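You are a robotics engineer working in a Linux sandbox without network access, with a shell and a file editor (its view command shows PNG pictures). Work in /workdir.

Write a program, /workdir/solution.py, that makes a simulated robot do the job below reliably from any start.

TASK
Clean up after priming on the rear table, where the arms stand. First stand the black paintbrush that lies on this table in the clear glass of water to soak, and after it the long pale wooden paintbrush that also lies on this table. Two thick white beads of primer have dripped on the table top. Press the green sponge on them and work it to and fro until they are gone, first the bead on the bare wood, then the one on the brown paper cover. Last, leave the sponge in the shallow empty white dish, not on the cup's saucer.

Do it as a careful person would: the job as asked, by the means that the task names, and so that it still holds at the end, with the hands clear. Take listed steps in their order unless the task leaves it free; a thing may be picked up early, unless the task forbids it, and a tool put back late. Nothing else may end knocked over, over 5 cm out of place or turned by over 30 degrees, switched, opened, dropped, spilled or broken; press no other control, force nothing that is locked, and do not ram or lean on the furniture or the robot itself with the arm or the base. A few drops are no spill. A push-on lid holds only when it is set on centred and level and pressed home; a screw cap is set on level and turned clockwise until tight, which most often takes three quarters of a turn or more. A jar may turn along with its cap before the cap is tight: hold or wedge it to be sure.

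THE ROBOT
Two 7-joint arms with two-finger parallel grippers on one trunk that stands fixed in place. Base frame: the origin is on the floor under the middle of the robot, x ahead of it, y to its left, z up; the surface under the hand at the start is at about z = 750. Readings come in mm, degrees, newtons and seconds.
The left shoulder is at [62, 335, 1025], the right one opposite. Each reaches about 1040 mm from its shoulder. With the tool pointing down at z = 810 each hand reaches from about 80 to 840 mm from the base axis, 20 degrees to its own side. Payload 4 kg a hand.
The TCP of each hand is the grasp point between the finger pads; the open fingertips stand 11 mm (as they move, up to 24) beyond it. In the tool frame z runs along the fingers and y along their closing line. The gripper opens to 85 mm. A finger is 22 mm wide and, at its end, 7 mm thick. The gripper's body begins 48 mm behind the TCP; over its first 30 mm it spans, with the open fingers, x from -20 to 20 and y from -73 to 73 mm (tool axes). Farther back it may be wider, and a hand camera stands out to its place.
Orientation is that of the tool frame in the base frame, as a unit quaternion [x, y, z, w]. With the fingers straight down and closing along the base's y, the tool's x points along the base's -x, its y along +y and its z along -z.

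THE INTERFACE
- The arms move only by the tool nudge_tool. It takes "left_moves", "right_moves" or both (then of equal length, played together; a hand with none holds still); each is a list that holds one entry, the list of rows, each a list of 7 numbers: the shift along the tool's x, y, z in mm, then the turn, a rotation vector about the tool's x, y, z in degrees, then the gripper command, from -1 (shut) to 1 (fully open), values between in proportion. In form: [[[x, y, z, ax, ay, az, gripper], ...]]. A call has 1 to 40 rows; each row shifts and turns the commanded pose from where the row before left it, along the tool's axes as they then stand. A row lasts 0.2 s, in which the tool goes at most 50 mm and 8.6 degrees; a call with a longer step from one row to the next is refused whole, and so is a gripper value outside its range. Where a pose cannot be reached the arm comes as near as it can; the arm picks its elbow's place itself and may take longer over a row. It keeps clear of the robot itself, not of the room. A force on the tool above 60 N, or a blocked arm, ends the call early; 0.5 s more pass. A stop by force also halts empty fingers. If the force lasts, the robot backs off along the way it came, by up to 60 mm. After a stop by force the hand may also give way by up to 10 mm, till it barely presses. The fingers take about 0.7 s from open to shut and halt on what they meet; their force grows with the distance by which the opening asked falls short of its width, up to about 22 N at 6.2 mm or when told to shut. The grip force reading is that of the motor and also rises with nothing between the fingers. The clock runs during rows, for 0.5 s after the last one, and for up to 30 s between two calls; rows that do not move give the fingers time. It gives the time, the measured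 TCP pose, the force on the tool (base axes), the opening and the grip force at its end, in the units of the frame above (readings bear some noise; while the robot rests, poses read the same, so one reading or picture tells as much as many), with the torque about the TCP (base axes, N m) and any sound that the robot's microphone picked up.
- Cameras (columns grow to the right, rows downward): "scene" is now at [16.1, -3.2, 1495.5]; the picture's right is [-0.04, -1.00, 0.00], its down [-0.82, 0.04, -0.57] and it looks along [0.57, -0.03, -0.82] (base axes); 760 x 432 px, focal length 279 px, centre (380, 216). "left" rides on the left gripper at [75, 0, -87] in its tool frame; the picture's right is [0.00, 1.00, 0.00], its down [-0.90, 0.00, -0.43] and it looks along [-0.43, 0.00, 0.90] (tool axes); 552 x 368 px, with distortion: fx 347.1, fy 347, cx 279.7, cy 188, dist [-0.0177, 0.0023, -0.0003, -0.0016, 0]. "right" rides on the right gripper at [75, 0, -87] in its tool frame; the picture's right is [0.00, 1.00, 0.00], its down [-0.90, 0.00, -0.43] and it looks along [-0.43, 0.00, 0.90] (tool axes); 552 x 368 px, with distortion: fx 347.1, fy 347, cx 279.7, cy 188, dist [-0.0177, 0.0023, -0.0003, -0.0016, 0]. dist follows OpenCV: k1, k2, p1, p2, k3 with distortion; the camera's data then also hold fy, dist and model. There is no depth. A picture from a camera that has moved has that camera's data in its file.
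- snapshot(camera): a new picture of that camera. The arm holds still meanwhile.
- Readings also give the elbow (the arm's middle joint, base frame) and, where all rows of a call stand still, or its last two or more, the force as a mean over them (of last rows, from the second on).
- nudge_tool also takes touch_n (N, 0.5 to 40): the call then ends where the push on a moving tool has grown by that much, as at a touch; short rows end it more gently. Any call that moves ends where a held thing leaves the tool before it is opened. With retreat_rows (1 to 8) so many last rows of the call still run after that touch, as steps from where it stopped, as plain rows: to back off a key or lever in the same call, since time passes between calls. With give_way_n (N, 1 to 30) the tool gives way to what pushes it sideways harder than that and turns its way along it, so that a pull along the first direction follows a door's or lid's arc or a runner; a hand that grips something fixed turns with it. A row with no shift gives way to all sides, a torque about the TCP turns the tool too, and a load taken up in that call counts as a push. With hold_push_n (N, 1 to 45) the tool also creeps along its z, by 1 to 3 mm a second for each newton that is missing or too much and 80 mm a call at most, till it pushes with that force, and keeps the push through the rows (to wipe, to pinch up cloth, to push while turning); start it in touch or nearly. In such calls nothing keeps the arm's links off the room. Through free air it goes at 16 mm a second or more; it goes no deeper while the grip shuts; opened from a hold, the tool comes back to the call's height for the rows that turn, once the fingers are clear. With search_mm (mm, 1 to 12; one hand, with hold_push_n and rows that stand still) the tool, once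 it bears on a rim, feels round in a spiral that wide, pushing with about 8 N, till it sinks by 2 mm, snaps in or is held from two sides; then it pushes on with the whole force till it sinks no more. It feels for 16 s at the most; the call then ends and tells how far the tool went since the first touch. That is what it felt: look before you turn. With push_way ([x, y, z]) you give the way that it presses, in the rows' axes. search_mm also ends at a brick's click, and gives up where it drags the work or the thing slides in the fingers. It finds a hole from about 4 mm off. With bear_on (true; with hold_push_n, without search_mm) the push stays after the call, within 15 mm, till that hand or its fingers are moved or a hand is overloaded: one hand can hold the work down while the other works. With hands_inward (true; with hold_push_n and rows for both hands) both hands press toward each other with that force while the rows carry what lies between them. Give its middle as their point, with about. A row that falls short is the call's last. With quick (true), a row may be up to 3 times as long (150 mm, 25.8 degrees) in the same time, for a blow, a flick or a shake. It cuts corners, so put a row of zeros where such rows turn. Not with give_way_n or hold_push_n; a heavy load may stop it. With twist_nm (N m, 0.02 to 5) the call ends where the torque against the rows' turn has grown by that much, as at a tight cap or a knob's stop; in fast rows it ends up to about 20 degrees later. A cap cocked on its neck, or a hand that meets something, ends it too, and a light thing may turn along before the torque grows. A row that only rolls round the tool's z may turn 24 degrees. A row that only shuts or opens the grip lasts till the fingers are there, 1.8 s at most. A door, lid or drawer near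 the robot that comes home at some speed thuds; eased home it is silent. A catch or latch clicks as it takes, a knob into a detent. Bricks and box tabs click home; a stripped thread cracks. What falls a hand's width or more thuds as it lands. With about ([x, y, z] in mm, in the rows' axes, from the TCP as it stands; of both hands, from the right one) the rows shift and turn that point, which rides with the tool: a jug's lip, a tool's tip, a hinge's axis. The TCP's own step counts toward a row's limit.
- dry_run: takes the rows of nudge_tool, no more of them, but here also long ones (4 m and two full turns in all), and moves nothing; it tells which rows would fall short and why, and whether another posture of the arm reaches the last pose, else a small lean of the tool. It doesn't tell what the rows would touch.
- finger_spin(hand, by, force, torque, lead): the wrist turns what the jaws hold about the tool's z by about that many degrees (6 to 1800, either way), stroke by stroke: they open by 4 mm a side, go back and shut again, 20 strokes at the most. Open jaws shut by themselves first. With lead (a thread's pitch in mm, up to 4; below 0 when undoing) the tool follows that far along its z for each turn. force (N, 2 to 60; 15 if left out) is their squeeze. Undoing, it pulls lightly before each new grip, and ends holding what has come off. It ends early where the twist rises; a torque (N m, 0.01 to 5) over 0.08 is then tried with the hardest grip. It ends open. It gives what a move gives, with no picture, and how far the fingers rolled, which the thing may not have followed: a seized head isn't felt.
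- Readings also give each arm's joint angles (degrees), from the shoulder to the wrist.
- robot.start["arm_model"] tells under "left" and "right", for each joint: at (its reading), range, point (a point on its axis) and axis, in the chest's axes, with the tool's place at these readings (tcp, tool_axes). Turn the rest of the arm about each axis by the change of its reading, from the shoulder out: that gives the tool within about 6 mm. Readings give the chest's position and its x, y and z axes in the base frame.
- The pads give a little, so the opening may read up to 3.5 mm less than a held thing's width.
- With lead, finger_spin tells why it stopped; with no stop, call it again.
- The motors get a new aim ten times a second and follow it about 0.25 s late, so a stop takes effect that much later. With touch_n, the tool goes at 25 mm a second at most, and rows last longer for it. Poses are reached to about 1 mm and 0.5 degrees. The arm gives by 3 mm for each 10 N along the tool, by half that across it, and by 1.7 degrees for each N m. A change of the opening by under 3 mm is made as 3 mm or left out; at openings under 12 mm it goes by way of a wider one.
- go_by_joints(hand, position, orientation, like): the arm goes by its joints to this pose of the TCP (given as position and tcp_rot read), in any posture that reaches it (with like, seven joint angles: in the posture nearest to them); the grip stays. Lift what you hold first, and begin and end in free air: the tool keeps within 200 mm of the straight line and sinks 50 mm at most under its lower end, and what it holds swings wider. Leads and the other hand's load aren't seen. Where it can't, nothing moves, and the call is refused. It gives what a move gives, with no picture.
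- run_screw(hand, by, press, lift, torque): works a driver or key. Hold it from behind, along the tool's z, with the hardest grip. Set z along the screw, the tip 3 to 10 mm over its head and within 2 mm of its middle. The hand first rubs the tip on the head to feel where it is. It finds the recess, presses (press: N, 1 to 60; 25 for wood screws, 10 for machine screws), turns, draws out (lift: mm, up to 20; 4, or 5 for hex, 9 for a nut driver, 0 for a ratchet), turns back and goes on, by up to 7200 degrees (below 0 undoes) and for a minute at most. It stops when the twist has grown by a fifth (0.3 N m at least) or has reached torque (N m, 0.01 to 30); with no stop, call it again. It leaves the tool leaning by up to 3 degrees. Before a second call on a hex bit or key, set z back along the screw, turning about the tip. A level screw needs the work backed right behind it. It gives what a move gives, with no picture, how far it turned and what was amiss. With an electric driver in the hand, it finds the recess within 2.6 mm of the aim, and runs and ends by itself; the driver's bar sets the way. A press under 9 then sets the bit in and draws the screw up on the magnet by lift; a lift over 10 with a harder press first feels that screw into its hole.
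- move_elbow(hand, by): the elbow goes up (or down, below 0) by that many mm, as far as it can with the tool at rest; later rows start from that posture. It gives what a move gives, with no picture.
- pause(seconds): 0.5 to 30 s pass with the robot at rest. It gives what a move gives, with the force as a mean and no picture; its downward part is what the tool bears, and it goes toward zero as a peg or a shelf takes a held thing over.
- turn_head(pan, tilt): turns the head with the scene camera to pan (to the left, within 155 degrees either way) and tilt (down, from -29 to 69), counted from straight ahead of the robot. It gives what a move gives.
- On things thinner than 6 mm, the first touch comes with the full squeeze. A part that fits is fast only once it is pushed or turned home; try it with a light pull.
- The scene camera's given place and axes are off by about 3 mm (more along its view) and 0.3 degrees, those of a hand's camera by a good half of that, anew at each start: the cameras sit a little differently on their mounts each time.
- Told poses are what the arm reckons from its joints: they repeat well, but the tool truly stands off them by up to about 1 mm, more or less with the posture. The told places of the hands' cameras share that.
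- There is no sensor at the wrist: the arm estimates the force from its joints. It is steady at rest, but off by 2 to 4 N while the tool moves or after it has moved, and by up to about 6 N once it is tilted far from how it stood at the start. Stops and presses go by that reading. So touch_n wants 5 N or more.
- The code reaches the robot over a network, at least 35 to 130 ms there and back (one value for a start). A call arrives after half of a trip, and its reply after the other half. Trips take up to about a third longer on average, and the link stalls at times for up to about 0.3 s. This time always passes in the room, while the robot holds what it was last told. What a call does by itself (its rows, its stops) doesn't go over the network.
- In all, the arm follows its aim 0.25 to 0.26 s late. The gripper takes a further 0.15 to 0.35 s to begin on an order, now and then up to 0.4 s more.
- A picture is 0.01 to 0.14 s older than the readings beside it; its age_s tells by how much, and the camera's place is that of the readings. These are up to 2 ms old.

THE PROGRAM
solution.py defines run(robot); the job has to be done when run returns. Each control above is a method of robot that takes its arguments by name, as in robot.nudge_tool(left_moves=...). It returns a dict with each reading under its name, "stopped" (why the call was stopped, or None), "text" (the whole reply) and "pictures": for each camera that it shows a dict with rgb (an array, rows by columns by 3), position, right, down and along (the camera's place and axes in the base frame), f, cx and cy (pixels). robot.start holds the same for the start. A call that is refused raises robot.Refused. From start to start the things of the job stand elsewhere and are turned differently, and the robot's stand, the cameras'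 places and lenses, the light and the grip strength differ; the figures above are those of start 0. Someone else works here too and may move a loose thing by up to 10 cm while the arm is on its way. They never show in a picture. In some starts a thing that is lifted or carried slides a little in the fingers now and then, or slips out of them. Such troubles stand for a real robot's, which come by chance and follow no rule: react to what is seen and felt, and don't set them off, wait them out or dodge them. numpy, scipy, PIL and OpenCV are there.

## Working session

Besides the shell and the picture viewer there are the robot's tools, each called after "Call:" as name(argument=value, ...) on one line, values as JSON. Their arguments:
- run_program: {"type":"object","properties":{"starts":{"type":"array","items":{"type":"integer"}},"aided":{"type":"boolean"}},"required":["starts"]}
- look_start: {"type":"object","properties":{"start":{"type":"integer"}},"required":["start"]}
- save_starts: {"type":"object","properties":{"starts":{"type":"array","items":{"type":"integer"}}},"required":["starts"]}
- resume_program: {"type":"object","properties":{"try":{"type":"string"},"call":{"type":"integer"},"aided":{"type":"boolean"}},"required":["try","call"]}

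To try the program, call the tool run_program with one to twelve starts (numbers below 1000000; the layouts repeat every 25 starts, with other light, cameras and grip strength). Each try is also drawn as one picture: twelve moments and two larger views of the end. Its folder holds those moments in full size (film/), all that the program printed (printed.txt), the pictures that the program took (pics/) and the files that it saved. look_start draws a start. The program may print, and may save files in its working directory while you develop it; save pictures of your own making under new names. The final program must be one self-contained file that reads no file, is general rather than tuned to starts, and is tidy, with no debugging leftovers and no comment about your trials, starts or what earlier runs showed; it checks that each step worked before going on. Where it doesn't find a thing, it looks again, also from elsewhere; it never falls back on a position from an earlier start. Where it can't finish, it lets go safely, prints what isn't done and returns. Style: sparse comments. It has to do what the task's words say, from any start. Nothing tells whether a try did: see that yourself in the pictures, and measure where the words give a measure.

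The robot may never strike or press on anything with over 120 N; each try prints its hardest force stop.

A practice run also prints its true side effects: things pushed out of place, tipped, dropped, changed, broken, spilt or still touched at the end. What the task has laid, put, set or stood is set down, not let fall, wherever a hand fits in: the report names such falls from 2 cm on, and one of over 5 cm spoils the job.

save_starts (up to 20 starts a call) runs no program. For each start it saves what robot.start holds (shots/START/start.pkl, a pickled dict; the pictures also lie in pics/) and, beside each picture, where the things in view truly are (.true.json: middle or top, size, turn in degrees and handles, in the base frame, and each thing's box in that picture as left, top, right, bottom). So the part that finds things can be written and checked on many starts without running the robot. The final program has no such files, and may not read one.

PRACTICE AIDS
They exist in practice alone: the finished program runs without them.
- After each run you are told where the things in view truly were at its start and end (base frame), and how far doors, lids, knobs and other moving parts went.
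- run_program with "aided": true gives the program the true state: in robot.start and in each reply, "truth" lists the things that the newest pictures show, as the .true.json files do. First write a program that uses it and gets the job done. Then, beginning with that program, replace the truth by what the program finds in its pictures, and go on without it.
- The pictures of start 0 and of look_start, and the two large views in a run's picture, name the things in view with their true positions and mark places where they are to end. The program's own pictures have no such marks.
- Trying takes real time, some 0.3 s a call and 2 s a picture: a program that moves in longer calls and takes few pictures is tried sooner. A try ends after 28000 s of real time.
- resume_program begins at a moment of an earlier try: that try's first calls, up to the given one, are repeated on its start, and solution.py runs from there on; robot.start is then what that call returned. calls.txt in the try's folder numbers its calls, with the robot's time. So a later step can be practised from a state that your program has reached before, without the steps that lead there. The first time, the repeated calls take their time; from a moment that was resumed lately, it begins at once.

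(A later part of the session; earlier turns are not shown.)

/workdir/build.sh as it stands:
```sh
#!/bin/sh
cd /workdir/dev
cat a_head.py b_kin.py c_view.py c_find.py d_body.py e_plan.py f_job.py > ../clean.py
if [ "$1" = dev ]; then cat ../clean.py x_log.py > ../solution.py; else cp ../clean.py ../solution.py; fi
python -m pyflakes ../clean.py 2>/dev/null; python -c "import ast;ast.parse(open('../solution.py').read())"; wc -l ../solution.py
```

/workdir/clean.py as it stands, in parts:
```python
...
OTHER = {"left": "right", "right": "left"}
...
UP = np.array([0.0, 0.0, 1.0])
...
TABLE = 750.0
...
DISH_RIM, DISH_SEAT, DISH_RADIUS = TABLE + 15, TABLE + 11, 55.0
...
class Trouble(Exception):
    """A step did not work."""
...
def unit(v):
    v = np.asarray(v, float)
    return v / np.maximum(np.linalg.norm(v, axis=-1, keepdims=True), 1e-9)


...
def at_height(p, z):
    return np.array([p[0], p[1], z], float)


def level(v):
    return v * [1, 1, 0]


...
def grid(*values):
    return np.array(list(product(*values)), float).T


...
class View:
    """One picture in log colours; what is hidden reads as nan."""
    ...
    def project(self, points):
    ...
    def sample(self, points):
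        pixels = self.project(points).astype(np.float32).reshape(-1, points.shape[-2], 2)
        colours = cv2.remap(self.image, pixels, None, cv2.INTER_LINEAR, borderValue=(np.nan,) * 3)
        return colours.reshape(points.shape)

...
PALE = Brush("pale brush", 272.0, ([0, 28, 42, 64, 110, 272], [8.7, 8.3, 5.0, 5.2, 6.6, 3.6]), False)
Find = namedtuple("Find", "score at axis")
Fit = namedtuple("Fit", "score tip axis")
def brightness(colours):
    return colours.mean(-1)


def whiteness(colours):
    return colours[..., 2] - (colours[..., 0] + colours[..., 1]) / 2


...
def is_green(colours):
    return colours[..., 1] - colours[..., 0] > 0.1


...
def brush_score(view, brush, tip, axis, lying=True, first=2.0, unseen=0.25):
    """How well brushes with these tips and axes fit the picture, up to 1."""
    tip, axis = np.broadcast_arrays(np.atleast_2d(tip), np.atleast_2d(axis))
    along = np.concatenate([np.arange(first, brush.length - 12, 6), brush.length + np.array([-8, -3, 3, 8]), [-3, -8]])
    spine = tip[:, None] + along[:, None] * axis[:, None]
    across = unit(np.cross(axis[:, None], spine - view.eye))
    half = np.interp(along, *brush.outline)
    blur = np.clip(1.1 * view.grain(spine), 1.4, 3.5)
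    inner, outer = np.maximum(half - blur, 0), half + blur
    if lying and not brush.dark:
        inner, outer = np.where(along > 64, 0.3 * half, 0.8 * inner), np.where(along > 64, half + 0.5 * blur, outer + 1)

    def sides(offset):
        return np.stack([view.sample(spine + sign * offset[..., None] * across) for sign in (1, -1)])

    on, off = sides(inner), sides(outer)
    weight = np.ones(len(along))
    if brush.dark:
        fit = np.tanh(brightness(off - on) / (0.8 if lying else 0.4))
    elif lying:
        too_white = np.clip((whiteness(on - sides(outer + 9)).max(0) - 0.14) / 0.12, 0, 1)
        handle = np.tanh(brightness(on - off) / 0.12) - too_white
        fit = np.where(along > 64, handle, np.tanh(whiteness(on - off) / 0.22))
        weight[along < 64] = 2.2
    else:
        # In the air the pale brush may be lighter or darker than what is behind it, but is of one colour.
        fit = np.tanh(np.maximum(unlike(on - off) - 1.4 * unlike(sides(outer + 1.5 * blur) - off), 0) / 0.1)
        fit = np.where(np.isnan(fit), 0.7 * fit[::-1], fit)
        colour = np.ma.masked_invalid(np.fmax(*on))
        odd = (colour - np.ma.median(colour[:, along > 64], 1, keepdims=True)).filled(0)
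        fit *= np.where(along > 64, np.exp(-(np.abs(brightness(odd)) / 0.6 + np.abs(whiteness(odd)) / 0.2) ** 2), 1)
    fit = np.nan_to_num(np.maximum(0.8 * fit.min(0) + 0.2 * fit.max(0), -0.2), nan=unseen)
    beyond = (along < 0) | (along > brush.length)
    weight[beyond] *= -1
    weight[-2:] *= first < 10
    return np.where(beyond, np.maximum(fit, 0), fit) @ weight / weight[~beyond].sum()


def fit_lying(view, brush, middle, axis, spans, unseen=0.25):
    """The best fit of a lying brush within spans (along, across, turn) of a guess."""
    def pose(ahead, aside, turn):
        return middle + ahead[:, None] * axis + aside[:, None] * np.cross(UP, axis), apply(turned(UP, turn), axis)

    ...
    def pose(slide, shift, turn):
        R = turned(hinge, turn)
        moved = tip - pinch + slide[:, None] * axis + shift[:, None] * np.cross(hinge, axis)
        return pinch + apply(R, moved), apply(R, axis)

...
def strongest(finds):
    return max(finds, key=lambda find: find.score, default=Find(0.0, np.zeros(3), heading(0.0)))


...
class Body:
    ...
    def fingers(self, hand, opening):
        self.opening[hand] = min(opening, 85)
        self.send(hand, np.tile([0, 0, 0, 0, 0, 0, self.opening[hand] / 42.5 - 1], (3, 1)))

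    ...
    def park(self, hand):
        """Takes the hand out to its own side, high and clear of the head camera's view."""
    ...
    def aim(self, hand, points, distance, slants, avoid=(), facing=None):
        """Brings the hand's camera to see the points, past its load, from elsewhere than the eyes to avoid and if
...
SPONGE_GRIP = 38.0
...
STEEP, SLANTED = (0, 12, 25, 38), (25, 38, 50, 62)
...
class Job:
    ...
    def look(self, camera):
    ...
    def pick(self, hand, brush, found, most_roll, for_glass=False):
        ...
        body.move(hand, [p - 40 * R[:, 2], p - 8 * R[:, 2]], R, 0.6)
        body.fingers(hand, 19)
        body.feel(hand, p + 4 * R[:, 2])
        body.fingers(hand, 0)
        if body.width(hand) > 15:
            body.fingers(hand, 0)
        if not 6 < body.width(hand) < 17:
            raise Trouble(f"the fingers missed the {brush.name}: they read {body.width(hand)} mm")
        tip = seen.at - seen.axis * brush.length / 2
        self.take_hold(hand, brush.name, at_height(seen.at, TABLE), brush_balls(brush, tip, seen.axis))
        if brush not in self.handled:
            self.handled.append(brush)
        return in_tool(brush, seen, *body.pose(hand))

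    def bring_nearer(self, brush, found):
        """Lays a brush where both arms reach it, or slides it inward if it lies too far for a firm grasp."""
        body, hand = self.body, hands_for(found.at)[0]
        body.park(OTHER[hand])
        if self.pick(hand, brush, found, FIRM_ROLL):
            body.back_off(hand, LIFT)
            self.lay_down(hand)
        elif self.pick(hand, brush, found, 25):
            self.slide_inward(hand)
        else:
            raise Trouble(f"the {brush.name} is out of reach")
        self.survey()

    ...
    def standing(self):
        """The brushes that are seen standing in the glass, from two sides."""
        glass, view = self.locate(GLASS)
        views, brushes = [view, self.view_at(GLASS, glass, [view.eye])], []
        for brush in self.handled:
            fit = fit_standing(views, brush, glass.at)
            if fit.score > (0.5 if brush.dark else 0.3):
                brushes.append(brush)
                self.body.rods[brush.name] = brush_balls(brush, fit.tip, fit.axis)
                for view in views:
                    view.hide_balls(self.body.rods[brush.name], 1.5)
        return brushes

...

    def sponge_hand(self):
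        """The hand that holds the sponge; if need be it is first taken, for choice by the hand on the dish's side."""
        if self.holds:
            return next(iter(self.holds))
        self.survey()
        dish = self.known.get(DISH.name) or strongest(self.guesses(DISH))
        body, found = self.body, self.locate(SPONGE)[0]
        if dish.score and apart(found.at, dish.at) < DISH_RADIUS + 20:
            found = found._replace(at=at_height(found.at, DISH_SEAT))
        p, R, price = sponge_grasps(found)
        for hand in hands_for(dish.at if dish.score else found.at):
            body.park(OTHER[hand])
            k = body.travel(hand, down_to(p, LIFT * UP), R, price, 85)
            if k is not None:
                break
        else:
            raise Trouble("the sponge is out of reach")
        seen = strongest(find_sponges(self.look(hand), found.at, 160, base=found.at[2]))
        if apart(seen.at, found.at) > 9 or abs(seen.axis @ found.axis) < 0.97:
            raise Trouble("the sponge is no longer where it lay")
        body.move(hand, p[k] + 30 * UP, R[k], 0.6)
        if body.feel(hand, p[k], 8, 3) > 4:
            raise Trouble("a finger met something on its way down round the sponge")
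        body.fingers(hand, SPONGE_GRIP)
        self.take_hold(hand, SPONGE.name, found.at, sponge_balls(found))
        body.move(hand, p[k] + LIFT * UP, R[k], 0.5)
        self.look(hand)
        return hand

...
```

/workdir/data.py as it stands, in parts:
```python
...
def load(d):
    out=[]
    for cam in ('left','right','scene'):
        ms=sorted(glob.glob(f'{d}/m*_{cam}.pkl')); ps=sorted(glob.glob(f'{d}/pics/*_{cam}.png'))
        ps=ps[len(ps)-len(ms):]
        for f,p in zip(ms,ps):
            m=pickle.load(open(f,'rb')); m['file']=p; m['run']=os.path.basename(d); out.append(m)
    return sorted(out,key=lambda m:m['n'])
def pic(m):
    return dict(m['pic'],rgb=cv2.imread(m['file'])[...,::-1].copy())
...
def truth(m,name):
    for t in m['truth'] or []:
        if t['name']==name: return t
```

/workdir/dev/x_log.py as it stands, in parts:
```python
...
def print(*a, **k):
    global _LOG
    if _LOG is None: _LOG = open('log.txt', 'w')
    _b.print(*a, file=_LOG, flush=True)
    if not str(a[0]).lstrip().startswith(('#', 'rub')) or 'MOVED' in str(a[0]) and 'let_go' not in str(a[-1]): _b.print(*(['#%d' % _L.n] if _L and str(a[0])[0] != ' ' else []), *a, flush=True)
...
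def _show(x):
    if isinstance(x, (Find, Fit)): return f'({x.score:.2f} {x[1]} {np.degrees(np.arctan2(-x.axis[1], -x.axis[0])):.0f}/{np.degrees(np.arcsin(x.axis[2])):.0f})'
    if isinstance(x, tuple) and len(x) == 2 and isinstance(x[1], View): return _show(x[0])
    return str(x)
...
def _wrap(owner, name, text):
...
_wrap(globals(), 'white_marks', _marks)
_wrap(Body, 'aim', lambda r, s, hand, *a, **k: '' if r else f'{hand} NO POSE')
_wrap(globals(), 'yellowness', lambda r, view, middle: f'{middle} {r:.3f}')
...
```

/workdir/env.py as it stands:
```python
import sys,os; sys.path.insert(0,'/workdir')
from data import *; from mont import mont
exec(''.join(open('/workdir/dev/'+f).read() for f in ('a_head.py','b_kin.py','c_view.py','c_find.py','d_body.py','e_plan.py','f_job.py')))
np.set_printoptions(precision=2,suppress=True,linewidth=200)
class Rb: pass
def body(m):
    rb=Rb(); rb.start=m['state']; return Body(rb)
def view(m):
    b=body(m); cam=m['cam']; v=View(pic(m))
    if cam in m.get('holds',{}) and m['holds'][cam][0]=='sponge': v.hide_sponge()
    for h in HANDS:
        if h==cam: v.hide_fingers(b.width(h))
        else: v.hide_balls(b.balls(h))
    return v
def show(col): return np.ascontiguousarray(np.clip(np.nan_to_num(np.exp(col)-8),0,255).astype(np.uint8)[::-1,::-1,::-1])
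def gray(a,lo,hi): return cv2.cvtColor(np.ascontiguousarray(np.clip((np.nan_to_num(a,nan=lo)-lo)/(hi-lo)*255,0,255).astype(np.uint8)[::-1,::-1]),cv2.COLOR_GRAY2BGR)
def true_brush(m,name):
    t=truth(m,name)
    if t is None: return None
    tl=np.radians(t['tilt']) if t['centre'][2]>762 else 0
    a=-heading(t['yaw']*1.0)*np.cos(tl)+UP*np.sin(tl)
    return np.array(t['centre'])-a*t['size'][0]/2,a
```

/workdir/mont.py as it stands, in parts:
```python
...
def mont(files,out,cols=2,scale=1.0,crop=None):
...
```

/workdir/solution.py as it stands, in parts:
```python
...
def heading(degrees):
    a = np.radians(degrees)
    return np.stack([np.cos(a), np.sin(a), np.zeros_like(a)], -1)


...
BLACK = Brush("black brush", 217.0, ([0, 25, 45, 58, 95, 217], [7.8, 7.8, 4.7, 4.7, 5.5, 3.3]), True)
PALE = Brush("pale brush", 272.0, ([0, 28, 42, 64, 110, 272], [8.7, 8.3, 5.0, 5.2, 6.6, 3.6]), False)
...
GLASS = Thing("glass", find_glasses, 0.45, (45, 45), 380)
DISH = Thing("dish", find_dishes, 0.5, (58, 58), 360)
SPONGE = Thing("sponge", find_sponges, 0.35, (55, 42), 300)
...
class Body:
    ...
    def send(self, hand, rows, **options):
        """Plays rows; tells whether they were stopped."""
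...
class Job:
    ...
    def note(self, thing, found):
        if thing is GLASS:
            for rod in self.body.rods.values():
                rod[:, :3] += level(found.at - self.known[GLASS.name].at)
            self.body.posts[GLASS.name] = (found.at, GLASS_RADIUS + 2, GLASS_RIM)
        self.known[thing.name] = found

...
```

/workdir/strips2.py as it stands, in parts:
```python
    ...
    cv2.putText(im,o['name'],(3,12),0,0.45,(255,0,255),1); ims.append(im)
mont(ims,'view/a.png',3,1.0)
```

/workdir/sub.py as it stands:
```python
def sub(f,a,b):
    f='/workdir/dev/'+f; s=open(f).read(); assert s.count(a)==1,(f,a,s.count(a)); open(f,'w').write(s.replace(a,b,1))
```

```bash
cd /workdir && python - <<'E'
from sub import sub
sub('c_find.py','''    if lying and not brush.dark:
        inner, outer = np.where(along > 64, 0.3 * half, 0.8 * inner), np.where(along > 64, half + 0.5 * blur, outer + 1)
''','''    handle = along > HEAD_LENGTH
    if not lying:
        # The flat bristles may be seen edge on.
        inner = inner * handle
    elif not brush.dark:
        inner, outer = np.where(handle, 0.3 * half, 0.8 * inner), np.where(handle, half + 0.5 * blur, outer + 1)
''')
sub('c_find.py','''        handle = np.tanh(brightness(on - off) / 0.12) - too_white
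        fit = np.where(along > 64, handle, np.tanh(whiteness(on - off) / 0.22))
        weight[along < 64] = 2.2
''','''        fit = np.where(handle, np.tanh(brightness(on - off) / 0.12) - too_white, np.tanh(whiteness(on - off) / 0.22))
        weight[~handle] = 2.2
''')
sub('c_find.py','colour[:, along > 64]','colour[:, handle]')
sub('c_find.py','fit *= np.where(along > 64, np.exp','fit *= np.where(handle, np.exp')
sub('c_find.py','''Find = namedtuple("Find"''','''HEAD_LENGTH = 64
Find = namedtuple("Find"''')
sub('f_job.py','if fit.score > (0.5 if brush.dark else 0.3):','if fit.score > 0.3:')
sub('f_job.py','''        tip = seen.at - seen.axis * brush.length / 2
        self.take_hold''','''        tip = seen.at - seen.axis * brush.length / 2
        if for_glass:
            self.check_pinch(OTHER[hand], brush, seen)
        self.take_hold''')
sub('f_job.py','''    def bring_nearer(self''','''    def check_pinch(self, watcher, brush, found):
        """Has the other hand see that a pinched brush still reaches as far each way as it did."""
        if self.body.aim(watcher, found.at + np.outer([-0.6, -0.3, 0.6], found.axis) * brush.length, 400, SLANTED):
            view = self.look(watcher)
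            self.body.park(watcher)
            kept, moved = (fit_lying(view, brush, found.at, found.axis, (span, 4, 2)) for span in (6, 105))
            if moved.score > kept.score + 0.05:
                raise Trouble(f"the {brush.name} is not pinched at the place that was aimed at")

    def bring_nearer(self''')
sub('f_job.py','''        body.fingers(hand, SPONGE_GRIP)
''','''        toward = found.axis * np.sign(found.axis @ R[k][:, 0])
        top, past = is_green(self.look(hand).sample(found.at + np.outer((30, 60), toward) + np.outer((31, 15), UP)))
        if past or not top:
            raise Trouble("the sponge's middle is not between the fingers")
        body.fingers(hand, SPONGE_GRIP)
''')
E
python - <<'E'
s=open('/workdir/dev/x_log.py').read()
s=s.replace("_wrap(Body, 'aim'","_wrap(globals(), 'fit_lying', lambda r, view, brush, middle, axis, spans, **k: _in.stack()[3].function == 'check_pinch' and f'pinch{spans[0]} {_show(r)} along {(r.at - middle) @ axis:.0f} dist {np.linalg.norm(view.eye - middle):.0f}')\n_wrap(Body, 'aim'")
open('/workdir/dev/x_log.py','w').write(s)
E
./build.sh dev; awk 'length>120' clean.py; python -c "
import sys; print(sys.version)"; grep -n "along > 64\|along < 64" dev/*.py
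```

```text
1557 ../solution.py
3.13.15 (main, Aug  5 2026, 12:25:43) [GCC 15.3.0]
```

```bash
cd /workdir && cat > dev/x_inject.py <<'E'

# ======== fault injection (development only)
_done = set()
def _once(k):
    if k in _done: return False
    _done.add(k); print('Inject', k); return True
_locate = Job.locate
_shift = {}
def _loc(self, thing, besides=()):
    found, view = _locate(self, thing, besides)
    caller = _in.stack()[1].function
    d = None
    if thing.name == PALE.name and _once('A pale'): d = found.axis * (45 if found.at[0] % 2 > 1 else -50)
    if thing.name == BLACK.name and _once('A black'): d = found.axis * (35 if found.at[0] % 2 > 1 else -30)
    if thing is SPONGE and _once('B sponge'): d = _shift['sponge'] = found.axis * (22 if found.at[0] % 2 > 1 else -22)
    if thing is DISH and _once('D dish'): d = _shift['dish'] = heading(found.at[0] * 100) * 24
    if d is not None: found = found._replace(at=found.at + d)
    return found, view
Job.locate = _loc
_fs, _fd = find_sponges, find_dishes
def find_sponges(*a, **k):
    d = _shift.pop('sponge', 0)
    return [f._replace(at=f.at + d) for f in _fs(*a, **k)]
def find_dishes(view, middle, half):
    d = _shift.pop('dish', 0)
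    return [f._replace(at=f.at + d) for f in _fd(view, middle - d, half)]
_stand = Job.stand
def _st(self, hand, brush, held):
    if brush is BLACK and _once('C glass'):
        g = self.known[GLASS.name]
        self.note(GLASS, g._replace(at=g.at + 85 * heading(g.at[0] * 100)))
    _stand(self, hand, brush, held)
Job.stand = _st
_guesses = Job.guesses
def _gu(self, thing):
    if thing is SPONGE and 'E' not in _done:
        if len(self.views) == 1: return []
        _once('E')
        keep = self.views; self.views = keep[1:]
        r = _guesses(self, thing); self.views = keep
        return r
    return _guesses(self, thing)
Job.guesses = _gu
_rub = Job.rub
def _ru(self, hand, *a):
    _rub(self, hand, *a)
    if _once('F slip'):
        self.body.send(hand, np.tile([0, 0, -0, 0, 0, 0, 1], (3, 1)))
        self.body.fingers(hand, SPONGE_GRIP)
Job.rub = _ru
E
./build.sh dev; cat dev/x_inject.py >> solution.py
```

```text
1557 ../solution.py
```

Call:
run_program(starts=[37,38,39,50,52,54], aided=true)

```text
start 37: the program ran to its end; ended at 619 s after 355 calls; force stops 0; side effects: none; picture: runs/010_start37/film.png
truly, at the start (base frame, mm): flat paintbrush middle [516.0, 266.0, 755.0], turned -4.0 degrees; brush water glass middle [707.0, 363.0, 796.0], turned 69.0 degrees; bristle paintbrush middle [548.0, -306.0, 756.0], turned 72.0 degrees; sponge middle [541.0, -100.0, 766.0]; drip dish middle [385.0, -431.0, 758.0], turned 150.0 degrees; plastic wrapping film middle [508.0, 80.0, 754.0], its own corners [[670.0, 26.0, 758.0], [592.0, 230.0, 754.0], [354.0, 124.0, 762.0], [425.0, -29.0, 782.0]], 90% lying open
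truly, at the end (base frame, mm): flat paintbrush middle [714.0, 329.0, 850.0], turned 99.0 degrees; brush water glass middle [707.0, 363.0, 796.0], turned 69.0 degrees; bristle paintbrush middle [688.0, 411.0, 876.0], turned -79.0 degrees; sponge middle [389.0, -437.0, 776.0]; drip dish middle [385.0, -431.0, 758.0], turned 150.0 degrees
truly, parts that move: glasses case lid turns from 0 (shut) to 95 (open) degrees: -0 at the start, -0 to -0 on the way, -0 at the end; easel prop leg turns from 0 (shut) to 43 (open) degrees: 42.7 at the start, 42.7 to 42.7 on the way, 42.7 at the end
#14 Done: find the two beads
#22 Inject A black
#34 Trouble: the black brush is not pinched at the place that was aimed at
#56 Inject C glass
#81 Done: stand the black brush in the glass
#86 Inject A pale
#89 Trouble: the pale brush is no longer where it lay
  #103 MOVED bristle paintbrush [548.0, -306.0, 756.0] -> [515.0, -392.0, 756.0] 72.0 72.0 pick:pale soak:pale
#111 Trouble: the pale brush is not pinched at the place that was aimed at
#157 Done: stand the pale brush in the glass
#194 Inject E
#197 Inject B sponge
#203 Trouble: the sponge's middle is not between the fingers
#231 Inject F slip
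#236 Trouble: the sponge is not in the fingers
#275 Done: wipe the bead off the wood
#285 Done: wipe the bead off the paper
#288 Inject D dish
#311 Trouble: the sponge's middle is not between the fingers
#345 Done: leave the sponge in the dish
#355 Done: check the brushes and clear the hands
#355 time 619.0 calls 355

start 38: the program ran to its end; ended at 646 s after 333 calls; force stops 0; side effects: none; picture: runs/010_start38/film.png
truly, at the start (base frame, mm): flat paintbrush middle [821.0, 321.0, 755.0], turned -38.0 degrees; brush water glass middle [661.0, 344.0, 796.0], turned -26.0 degrees; bristle paintbrush middle [676.0, -356.0, 756.0], turned 35.0 degrees; sponge middle [376.0, -189.0, 766.0]; drip dish middle [476.0, -494.0, 758.0], turned 73.0 degrees
truly, at the end (base frame, mm): flat paintbrush middle [696.0, 343.0, 849.0], turned 178.0 degrees; brush water glass middle [661.0, 344.0, 796.0], turned -26.0 degrees; bristle paintbrush middle [610.0, 352.0, 875.0], turned -19.0 degrees; sponge middle [479.0, -500.0, 779.0]; drip dish middle [479.0, -501.0, 758.0], turned 72.0 degrees
truly, parts that move: glasses case lid turns from 0 (shut) to 95 (open) degrees: -0 at the start, -0 to -0 on the way, -0 at the end; easel prop leg turns from 0 (shut) to 43 (open) degrees: 42.7 at the start, 42.7 to 42.7 on the way, 42.7 at the end
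#14 Done: find the two beads
#22 Inject A black
#25 Trouble: the black brush is no longer where it lay
#47 Inject C glass
#73 Done: stand the black brush in the glass
#78 Inject A pale
#81 Trouble: the pale brush is no longer where it lay
#123 Done: stand the pale brush in the glass
#159 Inject E
#162 Inject B sponge
#178 Inject F slip
#183 Trouble: the sponge is not in the fingers
#233 Done: wipe the bead off the wood
#263 Done: wipe the bead off the paper
#266 Inject D dish
#289 Trouble: the sponge's middle is not between the fingers
#323 Done: leave the sponge in the dish
#333 Done: check the brushes and clear the hands
#333 time 645.6 calls 333

start 39: the program ran to its end; ended at 534 s after 307 calls; force stops 0; side effects: none; picture: runs/010_start39/film.png
truly, at the start (base frame, mm): flat paintbrush middle [682.0, 292.0, 755.0], turned 176.0 degrees; brush water glass middle [438.0, 301.0, 796.0], turned 104.0 degrees; bristle paintbrush middle [515.0, -347.0, 756.0], turned -171.0 degrees; sponge middle [487.0, -182.0, 766.0]; drip dish middle [381.0, -517.0, 758.0], turned 31.0 degrees; plastic wrapping film middle [508.0, 30.0, 754.0], its own corners [[670.0, -24.0, 758.0], [592.0, 180.0, 754.0], [354.0, 74.0, 762.0], [425.0, -79.0, 782.0]], 90% lying open; coffee cup middle [648.0, -583.0, 783.0], turned -55.0 degrees
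truly, at the end (base frame, mm): flat paintbrush middle [458.0, 330.0, 849.0], turned -121.0 degrees; brush water glass middle [438.0, 301.0, 796.0], turned 104.0 degrees; bristle paintbrush middle [456.0, 350.0, 876.0], turned -122.0 degrees; sponge middle [386.0, -519.0, 779.0]; drip dish middle [383.0, -519.0, 758.0], turned 30.0 degrees
truly, parts that move: glasses case lid turns from 0 (shut) to 95 (open) degrees: -0 at the start, -0 to -0 on the way, -0 at the end; easel prop leg turns from 0 (shut) to 43 (open) degrees: 42.7 at the start, 42.7 to 42.7 on the way, 42.7 at the end
#14 Done: find the two beads
#22 Inject A black
#34 Trouble: the black brush is not pinched at the place that was aimed at
#56 Inject C glass
#81 Done: stand the black brush in the glass
#86 Inject A pale
#98 Trouble: the pale brush is not pinched at the place that was aimed at
#140 Done: stand the pale brush in the glass
#176 Inject E
#179 Inject B sponge
#195 Inject F slip
#200 Trouble: the sponge is not in the fingers
#245 Done: wipe the bead off the wood
#255 Done: wipe the bead off the paper
#258 Inject D dish
#297 Done: leave the sponge in the dish
#307 Done: check the brushes and clear the hands
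#307 time 534.3 calls 307

start 50: the program ran to its end; ended at 592 s after 316 calls; force stops 0; side effects: none; picture: runs/010_start50/film.png
truly, at the start (base frame, mm): flat paintbrush middle [673.0, 10.0, 755.0], turned 95.0 degrees; brush water glass middle [541.0, 286.0, 796.0], turned -149.0 degrees; bristle paintbrush middle [598.0, -395.0, 756.0], turned 9.0 degrees; sponge middle [496.0, -214.0, 766.0]; drip dish middle [302.0, -251.0, 758.0], turned -109.0 degrees; plastic wrapping film middle [458.0, 80.0, 754.0], its own corners [[620.0, 26.0, 758.0], [542.0, 230.0, 754.0], [304.0, 124.0, 762.0], [375.0, -29.0, 782.0]], 90% lying open
truly, at the end (base frame, mm): flat paintbrush middle [540.0, 321.0, 850.0], turned -92.0 degrees; brush water glass middle [541.0, 286.0, 796.0], turned -149.0 degrees; bristle paintbrush middle [552.0, 336.0, 877.0], turned -89.0 degrees; sponge middle [309.0, -253.0, 778.0]; drip dish middle [306.0, -253.0, 758.0], turned -109.0 degrees
truly, parts that move: easel prop leg turns from 0 (shut) to 43 (open) degrees: 42.7 at the start, 42.7 to 42.7 on the way, 42.7 at the end; glasses case lid turns from 0 (shut) to 95 (open) degrees: -0 at the start, -0 to -0 on the way, -0 at the end
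#14 Done: find the two beads
#22 Inject A black
#34 Trouble: the black brush is not pinched at the place that was aimed at
#56 Inject C glass
#81 Done: stand the black brush in the glass
#86 Inject A pale
#91 Trouble: the pale brush is no longer where it lay
#155 Done: stand the pale brush in the glass
#191 Inject E
#194 Inject B sponge
#210 Inject F slip
#215 Trouble: the sponge is not in the fingers
#254 Done: wipe the bead off the wood
#264 Done: wipe the bead off the paper
#267 Inject D dish
#306 Done: leave the sponge in the dish
#316 Done: check the brushes and clear the hands
#316 time 592.2 calls 316

start 52: the program ran to its end; ended at 618 s after 331 calls; force stops 0; side effects: none; picture: runs/010_start52/film.png
truly, at the start (base frame, mm): flat paintbrush middle [759.0, 418.0, 755.0], turned 87.0 degrees; brush water glass middle [399.0, 466.0, 796.0], turned -176.0 degrees; bristle paintbrush middle [676.0, -260.0, 756.0], turned -175.0 degrees; sponge middle [523.0, -174.0, 766.0]; drip dish middle [466.0, -384.0, 758.0], turned -27.0 degrees; plastic wrapping film middle [558.0, 180.0, 754.0], its own corners [[720.0, 126.0, 758.0], [642.0, 330.0, 754.0], [404.0, 224.0, 762.0], [475.0, 71.0, 782.0]], 90% lying open; glass pebble middle [419.0, 39.0, 753.0], turned 90.0 degrees
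truly, at the end (base frame, mm): flat paintbrush middle [387.0, 499.0, 850.0], turned -65.0 degrees; brush water glass middle [399.0, 466.0, 796.0], turned -176.0 degrees; bristle paintbrush middle [371.0, 509.0, 876.0], turned -69.0 degrees; sponge middle [469.0, -390.0, 778.0]; drip dish middle [466.0, -384.0, 758.0], turned -27.0 degrees
truly, parts that move: glasses case lid turns from 0 (shut) to 95 (open) degrees: -0 at the start, -0 to -0 on the way, -0 at the end
#14 Done: find the two beads
#22 Inject A black
#34 Trouble: the black brush is not pinched at the place that was aimed at
#56 Inject C glass
#89 Done: stand the black brush in the glass
#94 Inject A pale
#97 Trouble: the pale brush is no longer where it lay
#139 Done: stand the pale brush in the glass
#176 Inject E
#179 Inject B sponge
#185 Trouble: the sponge's middle is not between the fingers
#213 Inject F slip
#218 Trouble: the sponge is not in the fingers
#259 Done: wipe the bead off the wood
#279 Done: wipe the bead off the paper
#282 Inject D dish
#321 Done: leave the sponge in the dish
#331 Done: check the brushes and clear the hands
#331 time 617.6 calls 331

start 54: the program ran to its end; ended at 643 s after 359 calls; force stops 0; side effects: none; picture: runs/010_start54/film.png
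truly, at the start (base frame, mm): flat paintbrush middle [852.0, 324.0, 755.0], turned -83.0 degrees; brush water glass middle [665.0, 290.0, 796.0], turned -150.0 degrees; bristle paintbrush middle [716.0, -307.0, 756.0], turned -178.0 degrees; sponge middle [684.0, -96.0, 766.0]; drip dish middle [455.0, -511.0, 758.0], turned 68.0 degrees; glass pebble middle [417.0, -36.0, 753.0], turned 170.0 degrees; glass pebble middle [418.0, 4.0, 753.0], turned -70.0 degrees; plastic wrapping film middle [608.0, 80.0, 754.0], its own corners [[770.0, 26.0, 758.0], [692.0, 229.0, 754.0], [454.0, 124.0, 762.0], [525.0, -29.0, 782.0]], 90% lying open
truly, at the end (base frame, mm): flat paintbrush middle [696.0, 307.0, 850.0], turned -148.0 degrees; brush water glass middle [665.0, 290.0, 796.0], turned -150.0 degrees; bristle paintbrush middle [701.0, 325.0, 878.0], turned -149.0 degrees; sponge middle [458.0, -519.0, 776.0]; drip dish middle [455.0, -511.0, 758.0], turned 68.0 degrees
truly, parts that move: glasses case lid turns from 0 (shut) to 95 (open) degrees: -0 at the start, -0 to -0 on the way, -0 at the end
#14 Done: find the two beads
#22 Inject A black
#27 Trouble: the black brush is no longer where it lay
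#42 Trouble: the black brush is no longer where it lay
  #62 MOVED flat paintbrush [854.0, 324.0, 755.0] -> [776.0, 369.0, 758.0] -83.0 -83.0 slide_inward bring_nearer:black
#83 Inject C glass
#108 Done: stand the black brush in the glass
#116 Inject A pale
#128 Trouble: the pale brush is not pinched at the place that was aimed at
#170 Done: stand the pale brush in the glass
#206 Inject E
#209 Inject B sponge
#215 Trouble: the sponge's middle is not between the fingers
#243 Inject F slip
#248 Trouble: the sponge is not in the fingers
#287 Done: wipe the bead off the wood
#307 Done: wipe the bead off the paper
#310 Inject D dish
#349 Done: leave the sponge in the dish
#359 Done: check the brushes and clear the hands
#359 time 642.8 calls 359
```

```bash
cd /workdir && grep -h "pinch" runs/010*/log.txt | grep fit_lying | awk '{print $1,$4,$5,$(NF-2),$NF}' | paste - - | column -t; python stats.py 'runs/010*' | grep -E "go_by|NO POSE|dry|stopped|held|pickfit|standing" | cut -c1-220; python - <<'E'
from env import *
ims=[]
for d,n in (('010_start38',None),('010_start39',None),('010_start50',None),('010_start37',None)):
    ms=[m for m in load('runs/'+d) if m['tag'].startswith('sponge_hand') and m['cam']!='scene' and body(m).pose(m['cam'])[0][2]<800]
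    for m in ms[:2]:
        v=view(m); im=cv2.imread(m['file']); p,R=body(m).pose(m['cam']); t=truth(m,'sponge')
        print(d,m['n'],p,R[:,2],(np.array(t['centre'])-p)@R)
        x=unit(level(R[:,0])); c=p+R[:,2]*22; c=at_height(c,750)
        for q in v.project(c+np.outer((30,60),x)+np.outer((31,15),UP)): cv2.circle(im,tuple(q.astype(int).tolist()),5,(0,0,255),2)
        cv2.putText(im,f"{d} {m['n']}",(3,16),0,0.6,(0,255,255),2); ims.append(im)
mont(ims,'view/a.png',4,0.75)
E
```

```text
010_s37 #194 go_by_joints
010_s38 #65 go_by_joints
010_s38 #187 go_by_joints
010_s52 #69 t=136 aim right NO POSE
010_s52 #70 go_by_joints
010_s52 #176 go_by_joints
010_s52 #223 go_by_joints
held                   n= 19 med 0.72 max 0.83 low: 0.46@010_s37#143 0.48@010_s50#141 0.50@010_s38#109 0.55@010_s50#62 0.65@010_s50#67
pickfit                n= 14 med 0.73 max 0.87 low: 0.55@010_s38#103 0.57@010_s54#61 0.66@010_s54#83 0.67@010_s52#56 0.70@010_s37#136
standing black         n= 18 med 0.93 max 0.96 low: 0.77@010_s39#140 0.83@010_s50#155 0.84@010_s52#139 0.85@010_s52#329 0.86@010_s52#89
standing pale          n= 12 med 0.54 max 0.57 low: 0.35@010_s38#331 0.41@010_s39#140 0.42@010_s39#305 0.46@010_s38#123 0.49@010_s37#353
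010_start38 168 [ 396.5 -167.6  785.5] [-0.18 -0.18 -0.97] [-23.72   0.55  26.37]
010_start38 200 [ 740.6 -183.4  786.6] [ 0.21 -0.16 -0.96] [ 3.46 -0.44 20.41]
010_start39 185 [ 486.  -206.6  785.1] [ 0.03  0.26 -0.97] [-18.76   1.64  24.82]
010_start39 216 [ 683.6 -221.8  786.3] [ 0.18  0.18 -0.97] [ 3.64 -0.35 20.03]
010_start50 200 [ 516.8 -193.3  785.3] [-0.19 -0.17 -0.97] [-23.41   0.53  26.18]
010_start50 231 [ 628.7 -202.5  785.8] [ 0.02  0.26 -0.97] [-0.23 -0.82 20.57]
010_start37 203 [523.9 -91.  785.5] [-0.23  0.12 -0.97] [23.73  0.47 13.79]
010_start37 221 [ 543.4 -100.6  786.5] [-0.23  0.11 -0.97] [ 3.01  0.53 20.42]bash: column: command not found
```

View /workdir/view/a.png

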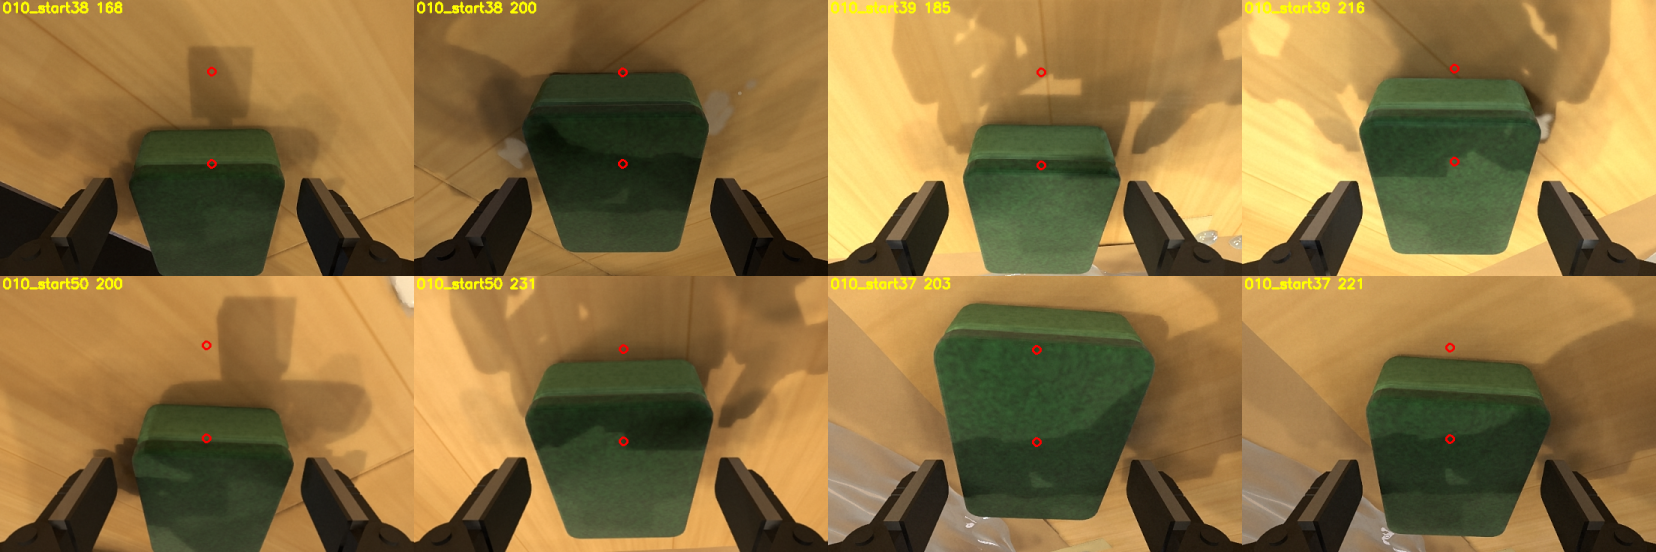

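```bash
cd /workdir && grep -h "fit_lying pinch" runs/010*/log.txt | awk '{print $1,$4,$5,$(NF-2),$NF}' | paste - - ; python - <<'E'
from env import *
import glob
for d in sorted(glob.glob('runs/010*')):
    for m in load(d):
        if m['tag'].startswith('sponge_hand') and m['cam']!='scene' and m['cam'] not in m['holds']:
            v=view(m); p,R=body(m).pose(m['cam']); t=np.array(truth(m,'sponge')['centre'],float)
            base=TABLE if t[2]<770 else DISH_SEAT
            f=strongest(find_sponges(v,at_height(p,750),160,base=base))
            print(d[5:],m['n'],'z %.0f'%p[2],'score %.2f'%f.score,'err',(f.at-t)[:2],'true z',t[2],'align %.3f'%abs(f.axis@R[:,1]))
E
```

```text
#34 pinch6 (0.43 5 401	#34 pinch105 (0.59 28 401
#56 pinch6 (0.57 -2 401	#56 pinch105 (0.55 -3 401
#111 pinch6 (0.13 2 500	#111 pinch105 (0.51 89 500
#136 pinch6 (0.53 1 400	#136 pinch105 (0.52 -0 400
#47 pinch6 (0.63 -3 399	#47 pinch105 (0.63 -3 399
#103 pinch6 (0.60 6 399	#103 pinch105 (0.58 0 399
#34 pinch6 (0.44 -10 400	#34 pinch105 (0.63 -38 400
#56 pinch6 (0.63 3 500	#56 pinch105 (0.63 3 500
#98 pinch6 (0.50 -6 500	#98 pinch105 (0.74 -47 500
#120 pinch6 (0.71 1 499	#120 pinch105 (0.70 -0 499
#34 pinch6 (0.31 10 500	#34 pinch105 (0.52 32 500
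#56 pinch6 (0.49 -4 601	#56 pinch105 (0.49 -3 601
#135 pinch6 (0.67 -2 399	#135 pinch105 (0.66 0 399
#34 pinch6 (0.41 3 602	#34 pinch105 (0.52 26 602
#56 pinch6 (0.55 -6 601	#56 pinch105 (0.53 -7 601
#119 pinch6 (0.67 -1 400	#119 pinch105 (0.66 -0 400
#83 pinch6 (0.43 -2 401	#83 pinch105 (0.43 0 401
#128 pinch6 (0.43 5 401	#128 pinch105 (0.61 -44 401
#150 pinch6 (0.63 2 499	#150 pinch105 (0.62 0 499
010_start37 200 z 882 score 0.41 err [-5.1   2.14] true z 766.0 align 0.033
010_start37 203 z 786 score 0.53 err [-7.03  4.07] true z 766.0 align 0.051
010_start37 218 z 880 score 0.58 err [-4.12  1.48] true z 766.0 align 0.005
010_start37 221 z 786 score 0.50 err [-7.32  2.23] true z 766.0 align 0.121
010_start37 249 z 880 score 0.59 err [2.77 3.91] true z 766.0 align 0.005
010_start37 252 z 787 score 0.58 err [-2.23  0.57] true z 766.0 align 0.004
010_start37 308 z 892 score 0.72 err [ 0.51 -0.9 ] true z 778.0 align 0.021
010_start37 311 z 798 score 0.23 err [ 14.88 -35.18] true z 778.0 align 0.152
010_start37 326 z 892 score 0.73 err [-0.13 -0.28] true z 778.0 align 0.020
010_start37 329 z 797 score 0.23 err [ 10.97 -33.3 ] true z 778.0 align 0.376
010_start38 165 z 881 score 0.66 err [-1.96  0.4 ] true z 766.0 align 0.016
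010_start38 168 z 786 score 0.66 err [2.47 2.85] true z 766.0 align 0.017
010_start38 197 z 882 score 0.66 err [-0.56 -0.77] true z 766.0 align 0.004
010_start38 200 z 787 score 0.65 err [-4.22  3.15] true z 766.0 align 0.012
010_start38 286 z 893 score 0.50 err [-6.48  3.91] true z 778.0 align 0.002
010_start38 289 z 797 score 0.29 err [-17.59  12.88] true z 778.0 align 0.031
010_start38 304 z 892 score 0.50 err [-6.86  3.33] true z 778.0 align 0.007
010_start38 307 z 797 score 0.30 err [-17.74  12.95] true z 778.0 align 0.027
010_start39 182 z 881 score 0.65 err [1.94 2.74] true z 766.0 align 0.004
010_start39 185 z 785 score 0.67 err [1.75 1.56] true z 766.0 align 0.005
010_start39 213 z 880 score 0.64 err [4.48 1.22] true z 766.0 align 0.008
010_start39 216 z 786 score 0.71 err [ 3.48 -0.04] true z 766.0 align 0.002
010_start39 278 z 891 score 0.54 err [-4.8  2.7] true z 777.0 align 0.015
010_start39 281 z 797 score 0.35 err [-14.19   8.71] true z 777.0 align 0.018
010_start50 197 z 880 score 0.60 err [-1.9  -3.37] true z 766.0 align 0.017
010_start50 200 z 785 score 0.56 err [2.87 2.29] true z 766.0 align 0.055
010_start50 228 z 880 score 0.69 err [-0.33  2.46] true z 766.0 align 0.022
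010_start50 231 z 786 score 0.58 err [-2.38 -5.49] true z 766.0 align 0.021
010_start50 287 z 892 score 0.45 err [-7.79 -1.49] true z 778.0 align 0.002
010_start50 290 z 798 score 0.25 err [-26.51   2.25] true z 778.0 align 0.122
010_start52 182 z 881 score 0.43 err [-3.27 -1.46] true z 766.0 align 0.026
010_start52 185 z 786 score 0.70 err [-0.44 -2.56] true z 766.0 align 0.024
010_start52 200 z 881 score 0.76 err [1.1  2.01] true z 766.0 align 0.016
010_start52 203 z 786 score 0.45 err [-11.63   1.52] true z 766.0 align 0.008
010_start52 233 z 882 score 0.77 err [1.21 1.85] true z 766.0 align 0.012
010_start52 236 z 786 score 0.27 err [-26.53   2.51] true z 766.0 align 0.004
010_start52 302 z 892 score 0.69 err [-4.74  0.62] true z 781.0 align 0.054
010_start52 305 z 797 score 0.26 err [ 21.2  -25.46] true z 781.0 align 0.014
010_start54 212 z 881 score 0.41 err [1.5  5.84] true z 766.0 align 0.010
010_start54 215 z 787 score 0.48 err [3.16 7.6 ] true z 766.0 align 0.028
010_start54 230 z 881 score 0.57 err [1.29 5.3 ] true z 766.0 align 0.002
010_start54 233 z 786 score 0.49 err [3.26 7.18] true z 766.0 align 0.008
010_start54 261 z 880 score 0.57 err [5.21 3.56] true z 766.0 align 0.017
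010_start54 264 z 786 score 0.48 err [6.55 5.14] true z 766.0 align 0.029
010_start54 330 z 892 score 0.49 err [-4.37  5.45] true z 781.0 align 0.146
010_start54 333 z 797 score 0.33 err [-9.66 10.79] true z 781.0 align 0.183
```

```bash
cd /workdir && python - <<'E'
from env import *
import glob
ims=[]
for d in sorted(glob.glob('runs/010*')):
    for m in load(d):
        if m['tag'].startswith('sponge_hand') and m['cam']!='scene' and m['cam'] not in m['holds']:
            v=view(m); p,R=body(m).pose(m['cam']); t=np.array(truth(m,'sponge')['centre'],float)
            if p[2]>820: continue
            base=TABLE if t[2]<770 else DISH_SEAT
            x=unit(level(R[:,0])); s=np.arange(-60,100.); c=v.sample(at_height(t,base)+s[:,None]*x); g=is_green(c)
            print(d[5:],m['n'],'true z',t[2],'end',s[g].max(),'holes',(~g[(s>0)&(s<s[g].max())]).sum())
            if m['n'] in (311,289,290,236,305,203):
                im=cv2.imread(m['file']); im2=im.copy(); im2[is_green(v.image)]=(255,0,255); ims+= [im,im2]
mont(ims,'view/a.png',4,0.6)
E
```

```text
010_start37 203 true z 766.0 end 44.0 holes 2
010_start37 221 true z 766.0 end 43.0 holes 1
010_start37 252 true z 766.0 end 44.0 holes 0
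010_start37 311 true z 778.0 end 40.0 holes 0
010_start37 329 true z 778.0 end 40.0 holes 0
010_start38 168 true z 766.0 end 45.0 holes 0
010_start38 200 true z 766.0 end 47.0 holes 2
010_start38 289 true z 778.0 end 45.0 holes 1
010_start38 307 true z 778.0 end 45.0 holes 1
010_start39 185 true z 766.0 end 44.0 holes 0
010_start39 216 true z 766.0 end 44.0 holes 0
010_start39 281 true z 777.0 end 47.0 holes 2
010_start50 200 true z 766.0 end 44.0 holes 1
010_start50 231 true z 766.0 end 46.0 holes 1
010_start50 290 true z 778.0 end 47.0 holes 2
010_start52 185 true z 766.0 end 41.0 holes 2
010_start52 203 true z 766.0 end 47.0 holes 11
010_start52 236 true z 766.0 end 33.0 holes 4
010_start52 305 true z 781.0 end 42.0 holes 3
010_start54 215 true z 766.0 end 44.0 holes 1
010_start54 233 true z 766.0 end 43.0 holes 0
010_start54 264 true z 766.0 end 43.0 holes 0
010_start54 333 true z 781.0 end 44.0 holes 0
```

View /workdir/view/a.png

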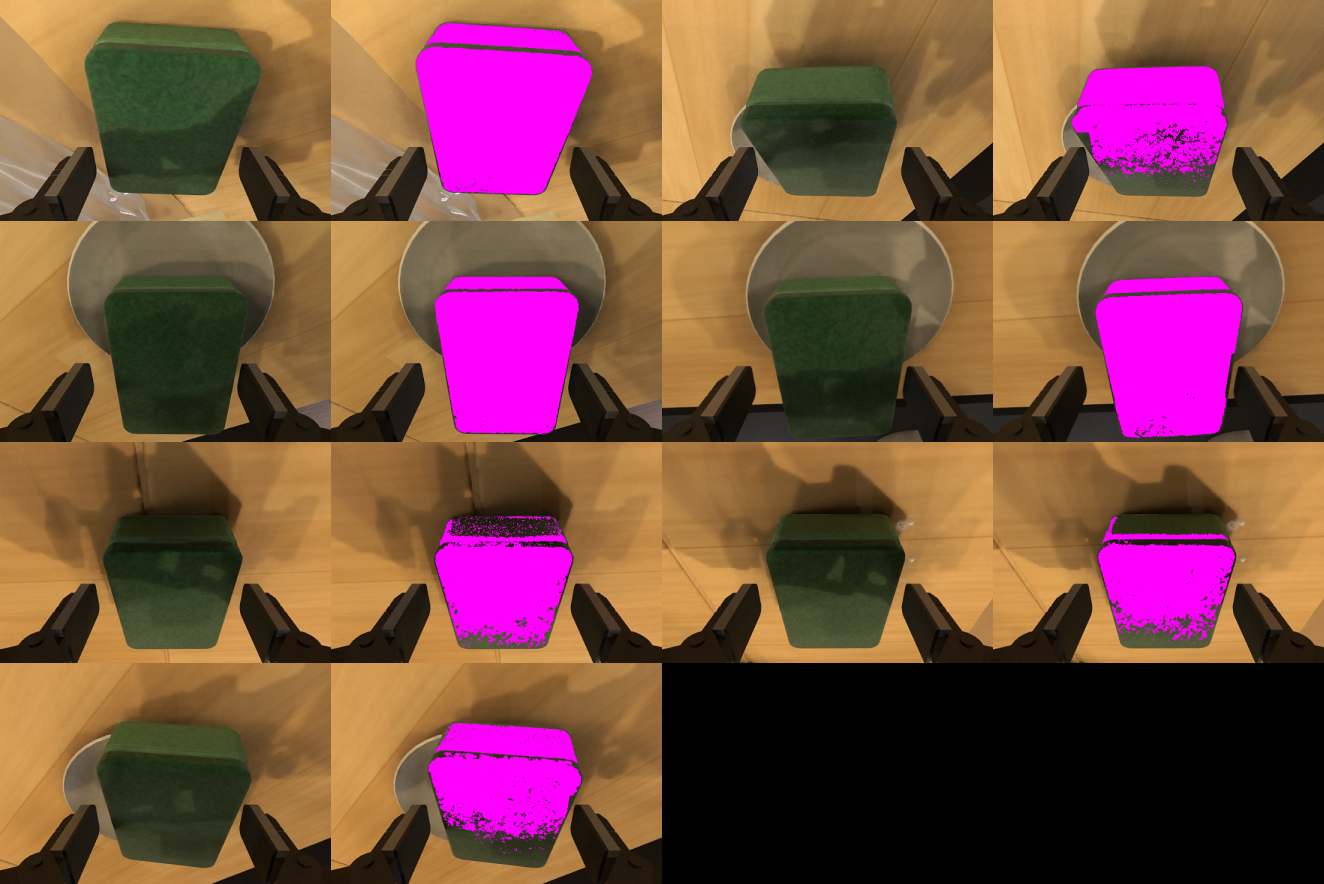

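```bash
cd /workdir && cat > greens.py <<'E'
from env import *
import glob,pickle,warnings; warnings.simplefilter('ignore')
P=[];N=[]
rng=np.random.default_rng(0)
for d in sorted(glob.glob('runs/00[89]*')+glob.glob('runs/01*')):
    for m in load(d):
        t=truth(m,'sponge')
        if t is None or m['holds'] if 'holds' in m else True: continue
        if not (m['tag'].startswith(('sponge_hand','confirm:sponge','put_away')) ): continue
        v=View(pic(m)); c=np.array(t['centre'],float)
        vv=view(m); f=strongest(find_sponges(vv,c,60,base=TABLE if c[2]<770 else DISH_SEAT))
        if f.score<0.4: 
            continue
        a,b,z=grid((-1,1),(-1,1),(-1,1)); side=np.cross(UP,f.axis)
        def hull(l,w,h):
            k=np.zeros(v.image.shape[:2],np.uint8); cv2.fillConvexPoly(k,cv2.convexHull(v.project(c+np.outer(a*l,f.axis)+np.outer(b*w,side)+np.outer(z*h,UP)).astype(np.int32)),1); return k>0
        im=cv2.blur(v.image,(2,2)); ok=np.isfinite(vv.image[...,0])
        p=im[hull(37,24,12)&ok]; n=im[hull(130,130,20)&~hull(52,38,19)]
        if len(p)>50: P.append(p[rng.integers(len(p),size=500)]); N.append(n[rng.integers(len(n),size=2000)])
P=np.array(P);N=np.array(N); pickle.dump((P,N),open('greens.pkl','wb')); print(P.shape)
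img=np.zeros((600,600,3),np.float32)
for X,ch in ((P,1),(N,2)):
    X=X.reshape(-1,3); H=np.histogram2d(X[:,1]-X[:,2],X[:,1]-X[:,0],bins=150,range=[[-0.4,1.1],[-0.7,0.8]])[0]
    img[...,ch]=cv2.resize(np.log1p(H)/np.log1p(H.max()),(600,600),interpolation=0)[::-1]*255
img=img.astype(np.uint8)
for x in (0,0.1): cv2.line(img,(int((x+0.7)*400),0),(int((x+0.7)*400),599),(255,255,255),1)
cv2.line(img,(0,599-160),(599,599-160),(255,255,255),1)
cv2.imwrite('view/a.png',img)
E
python greens.py
```

```text
(144, 500, 3)
```

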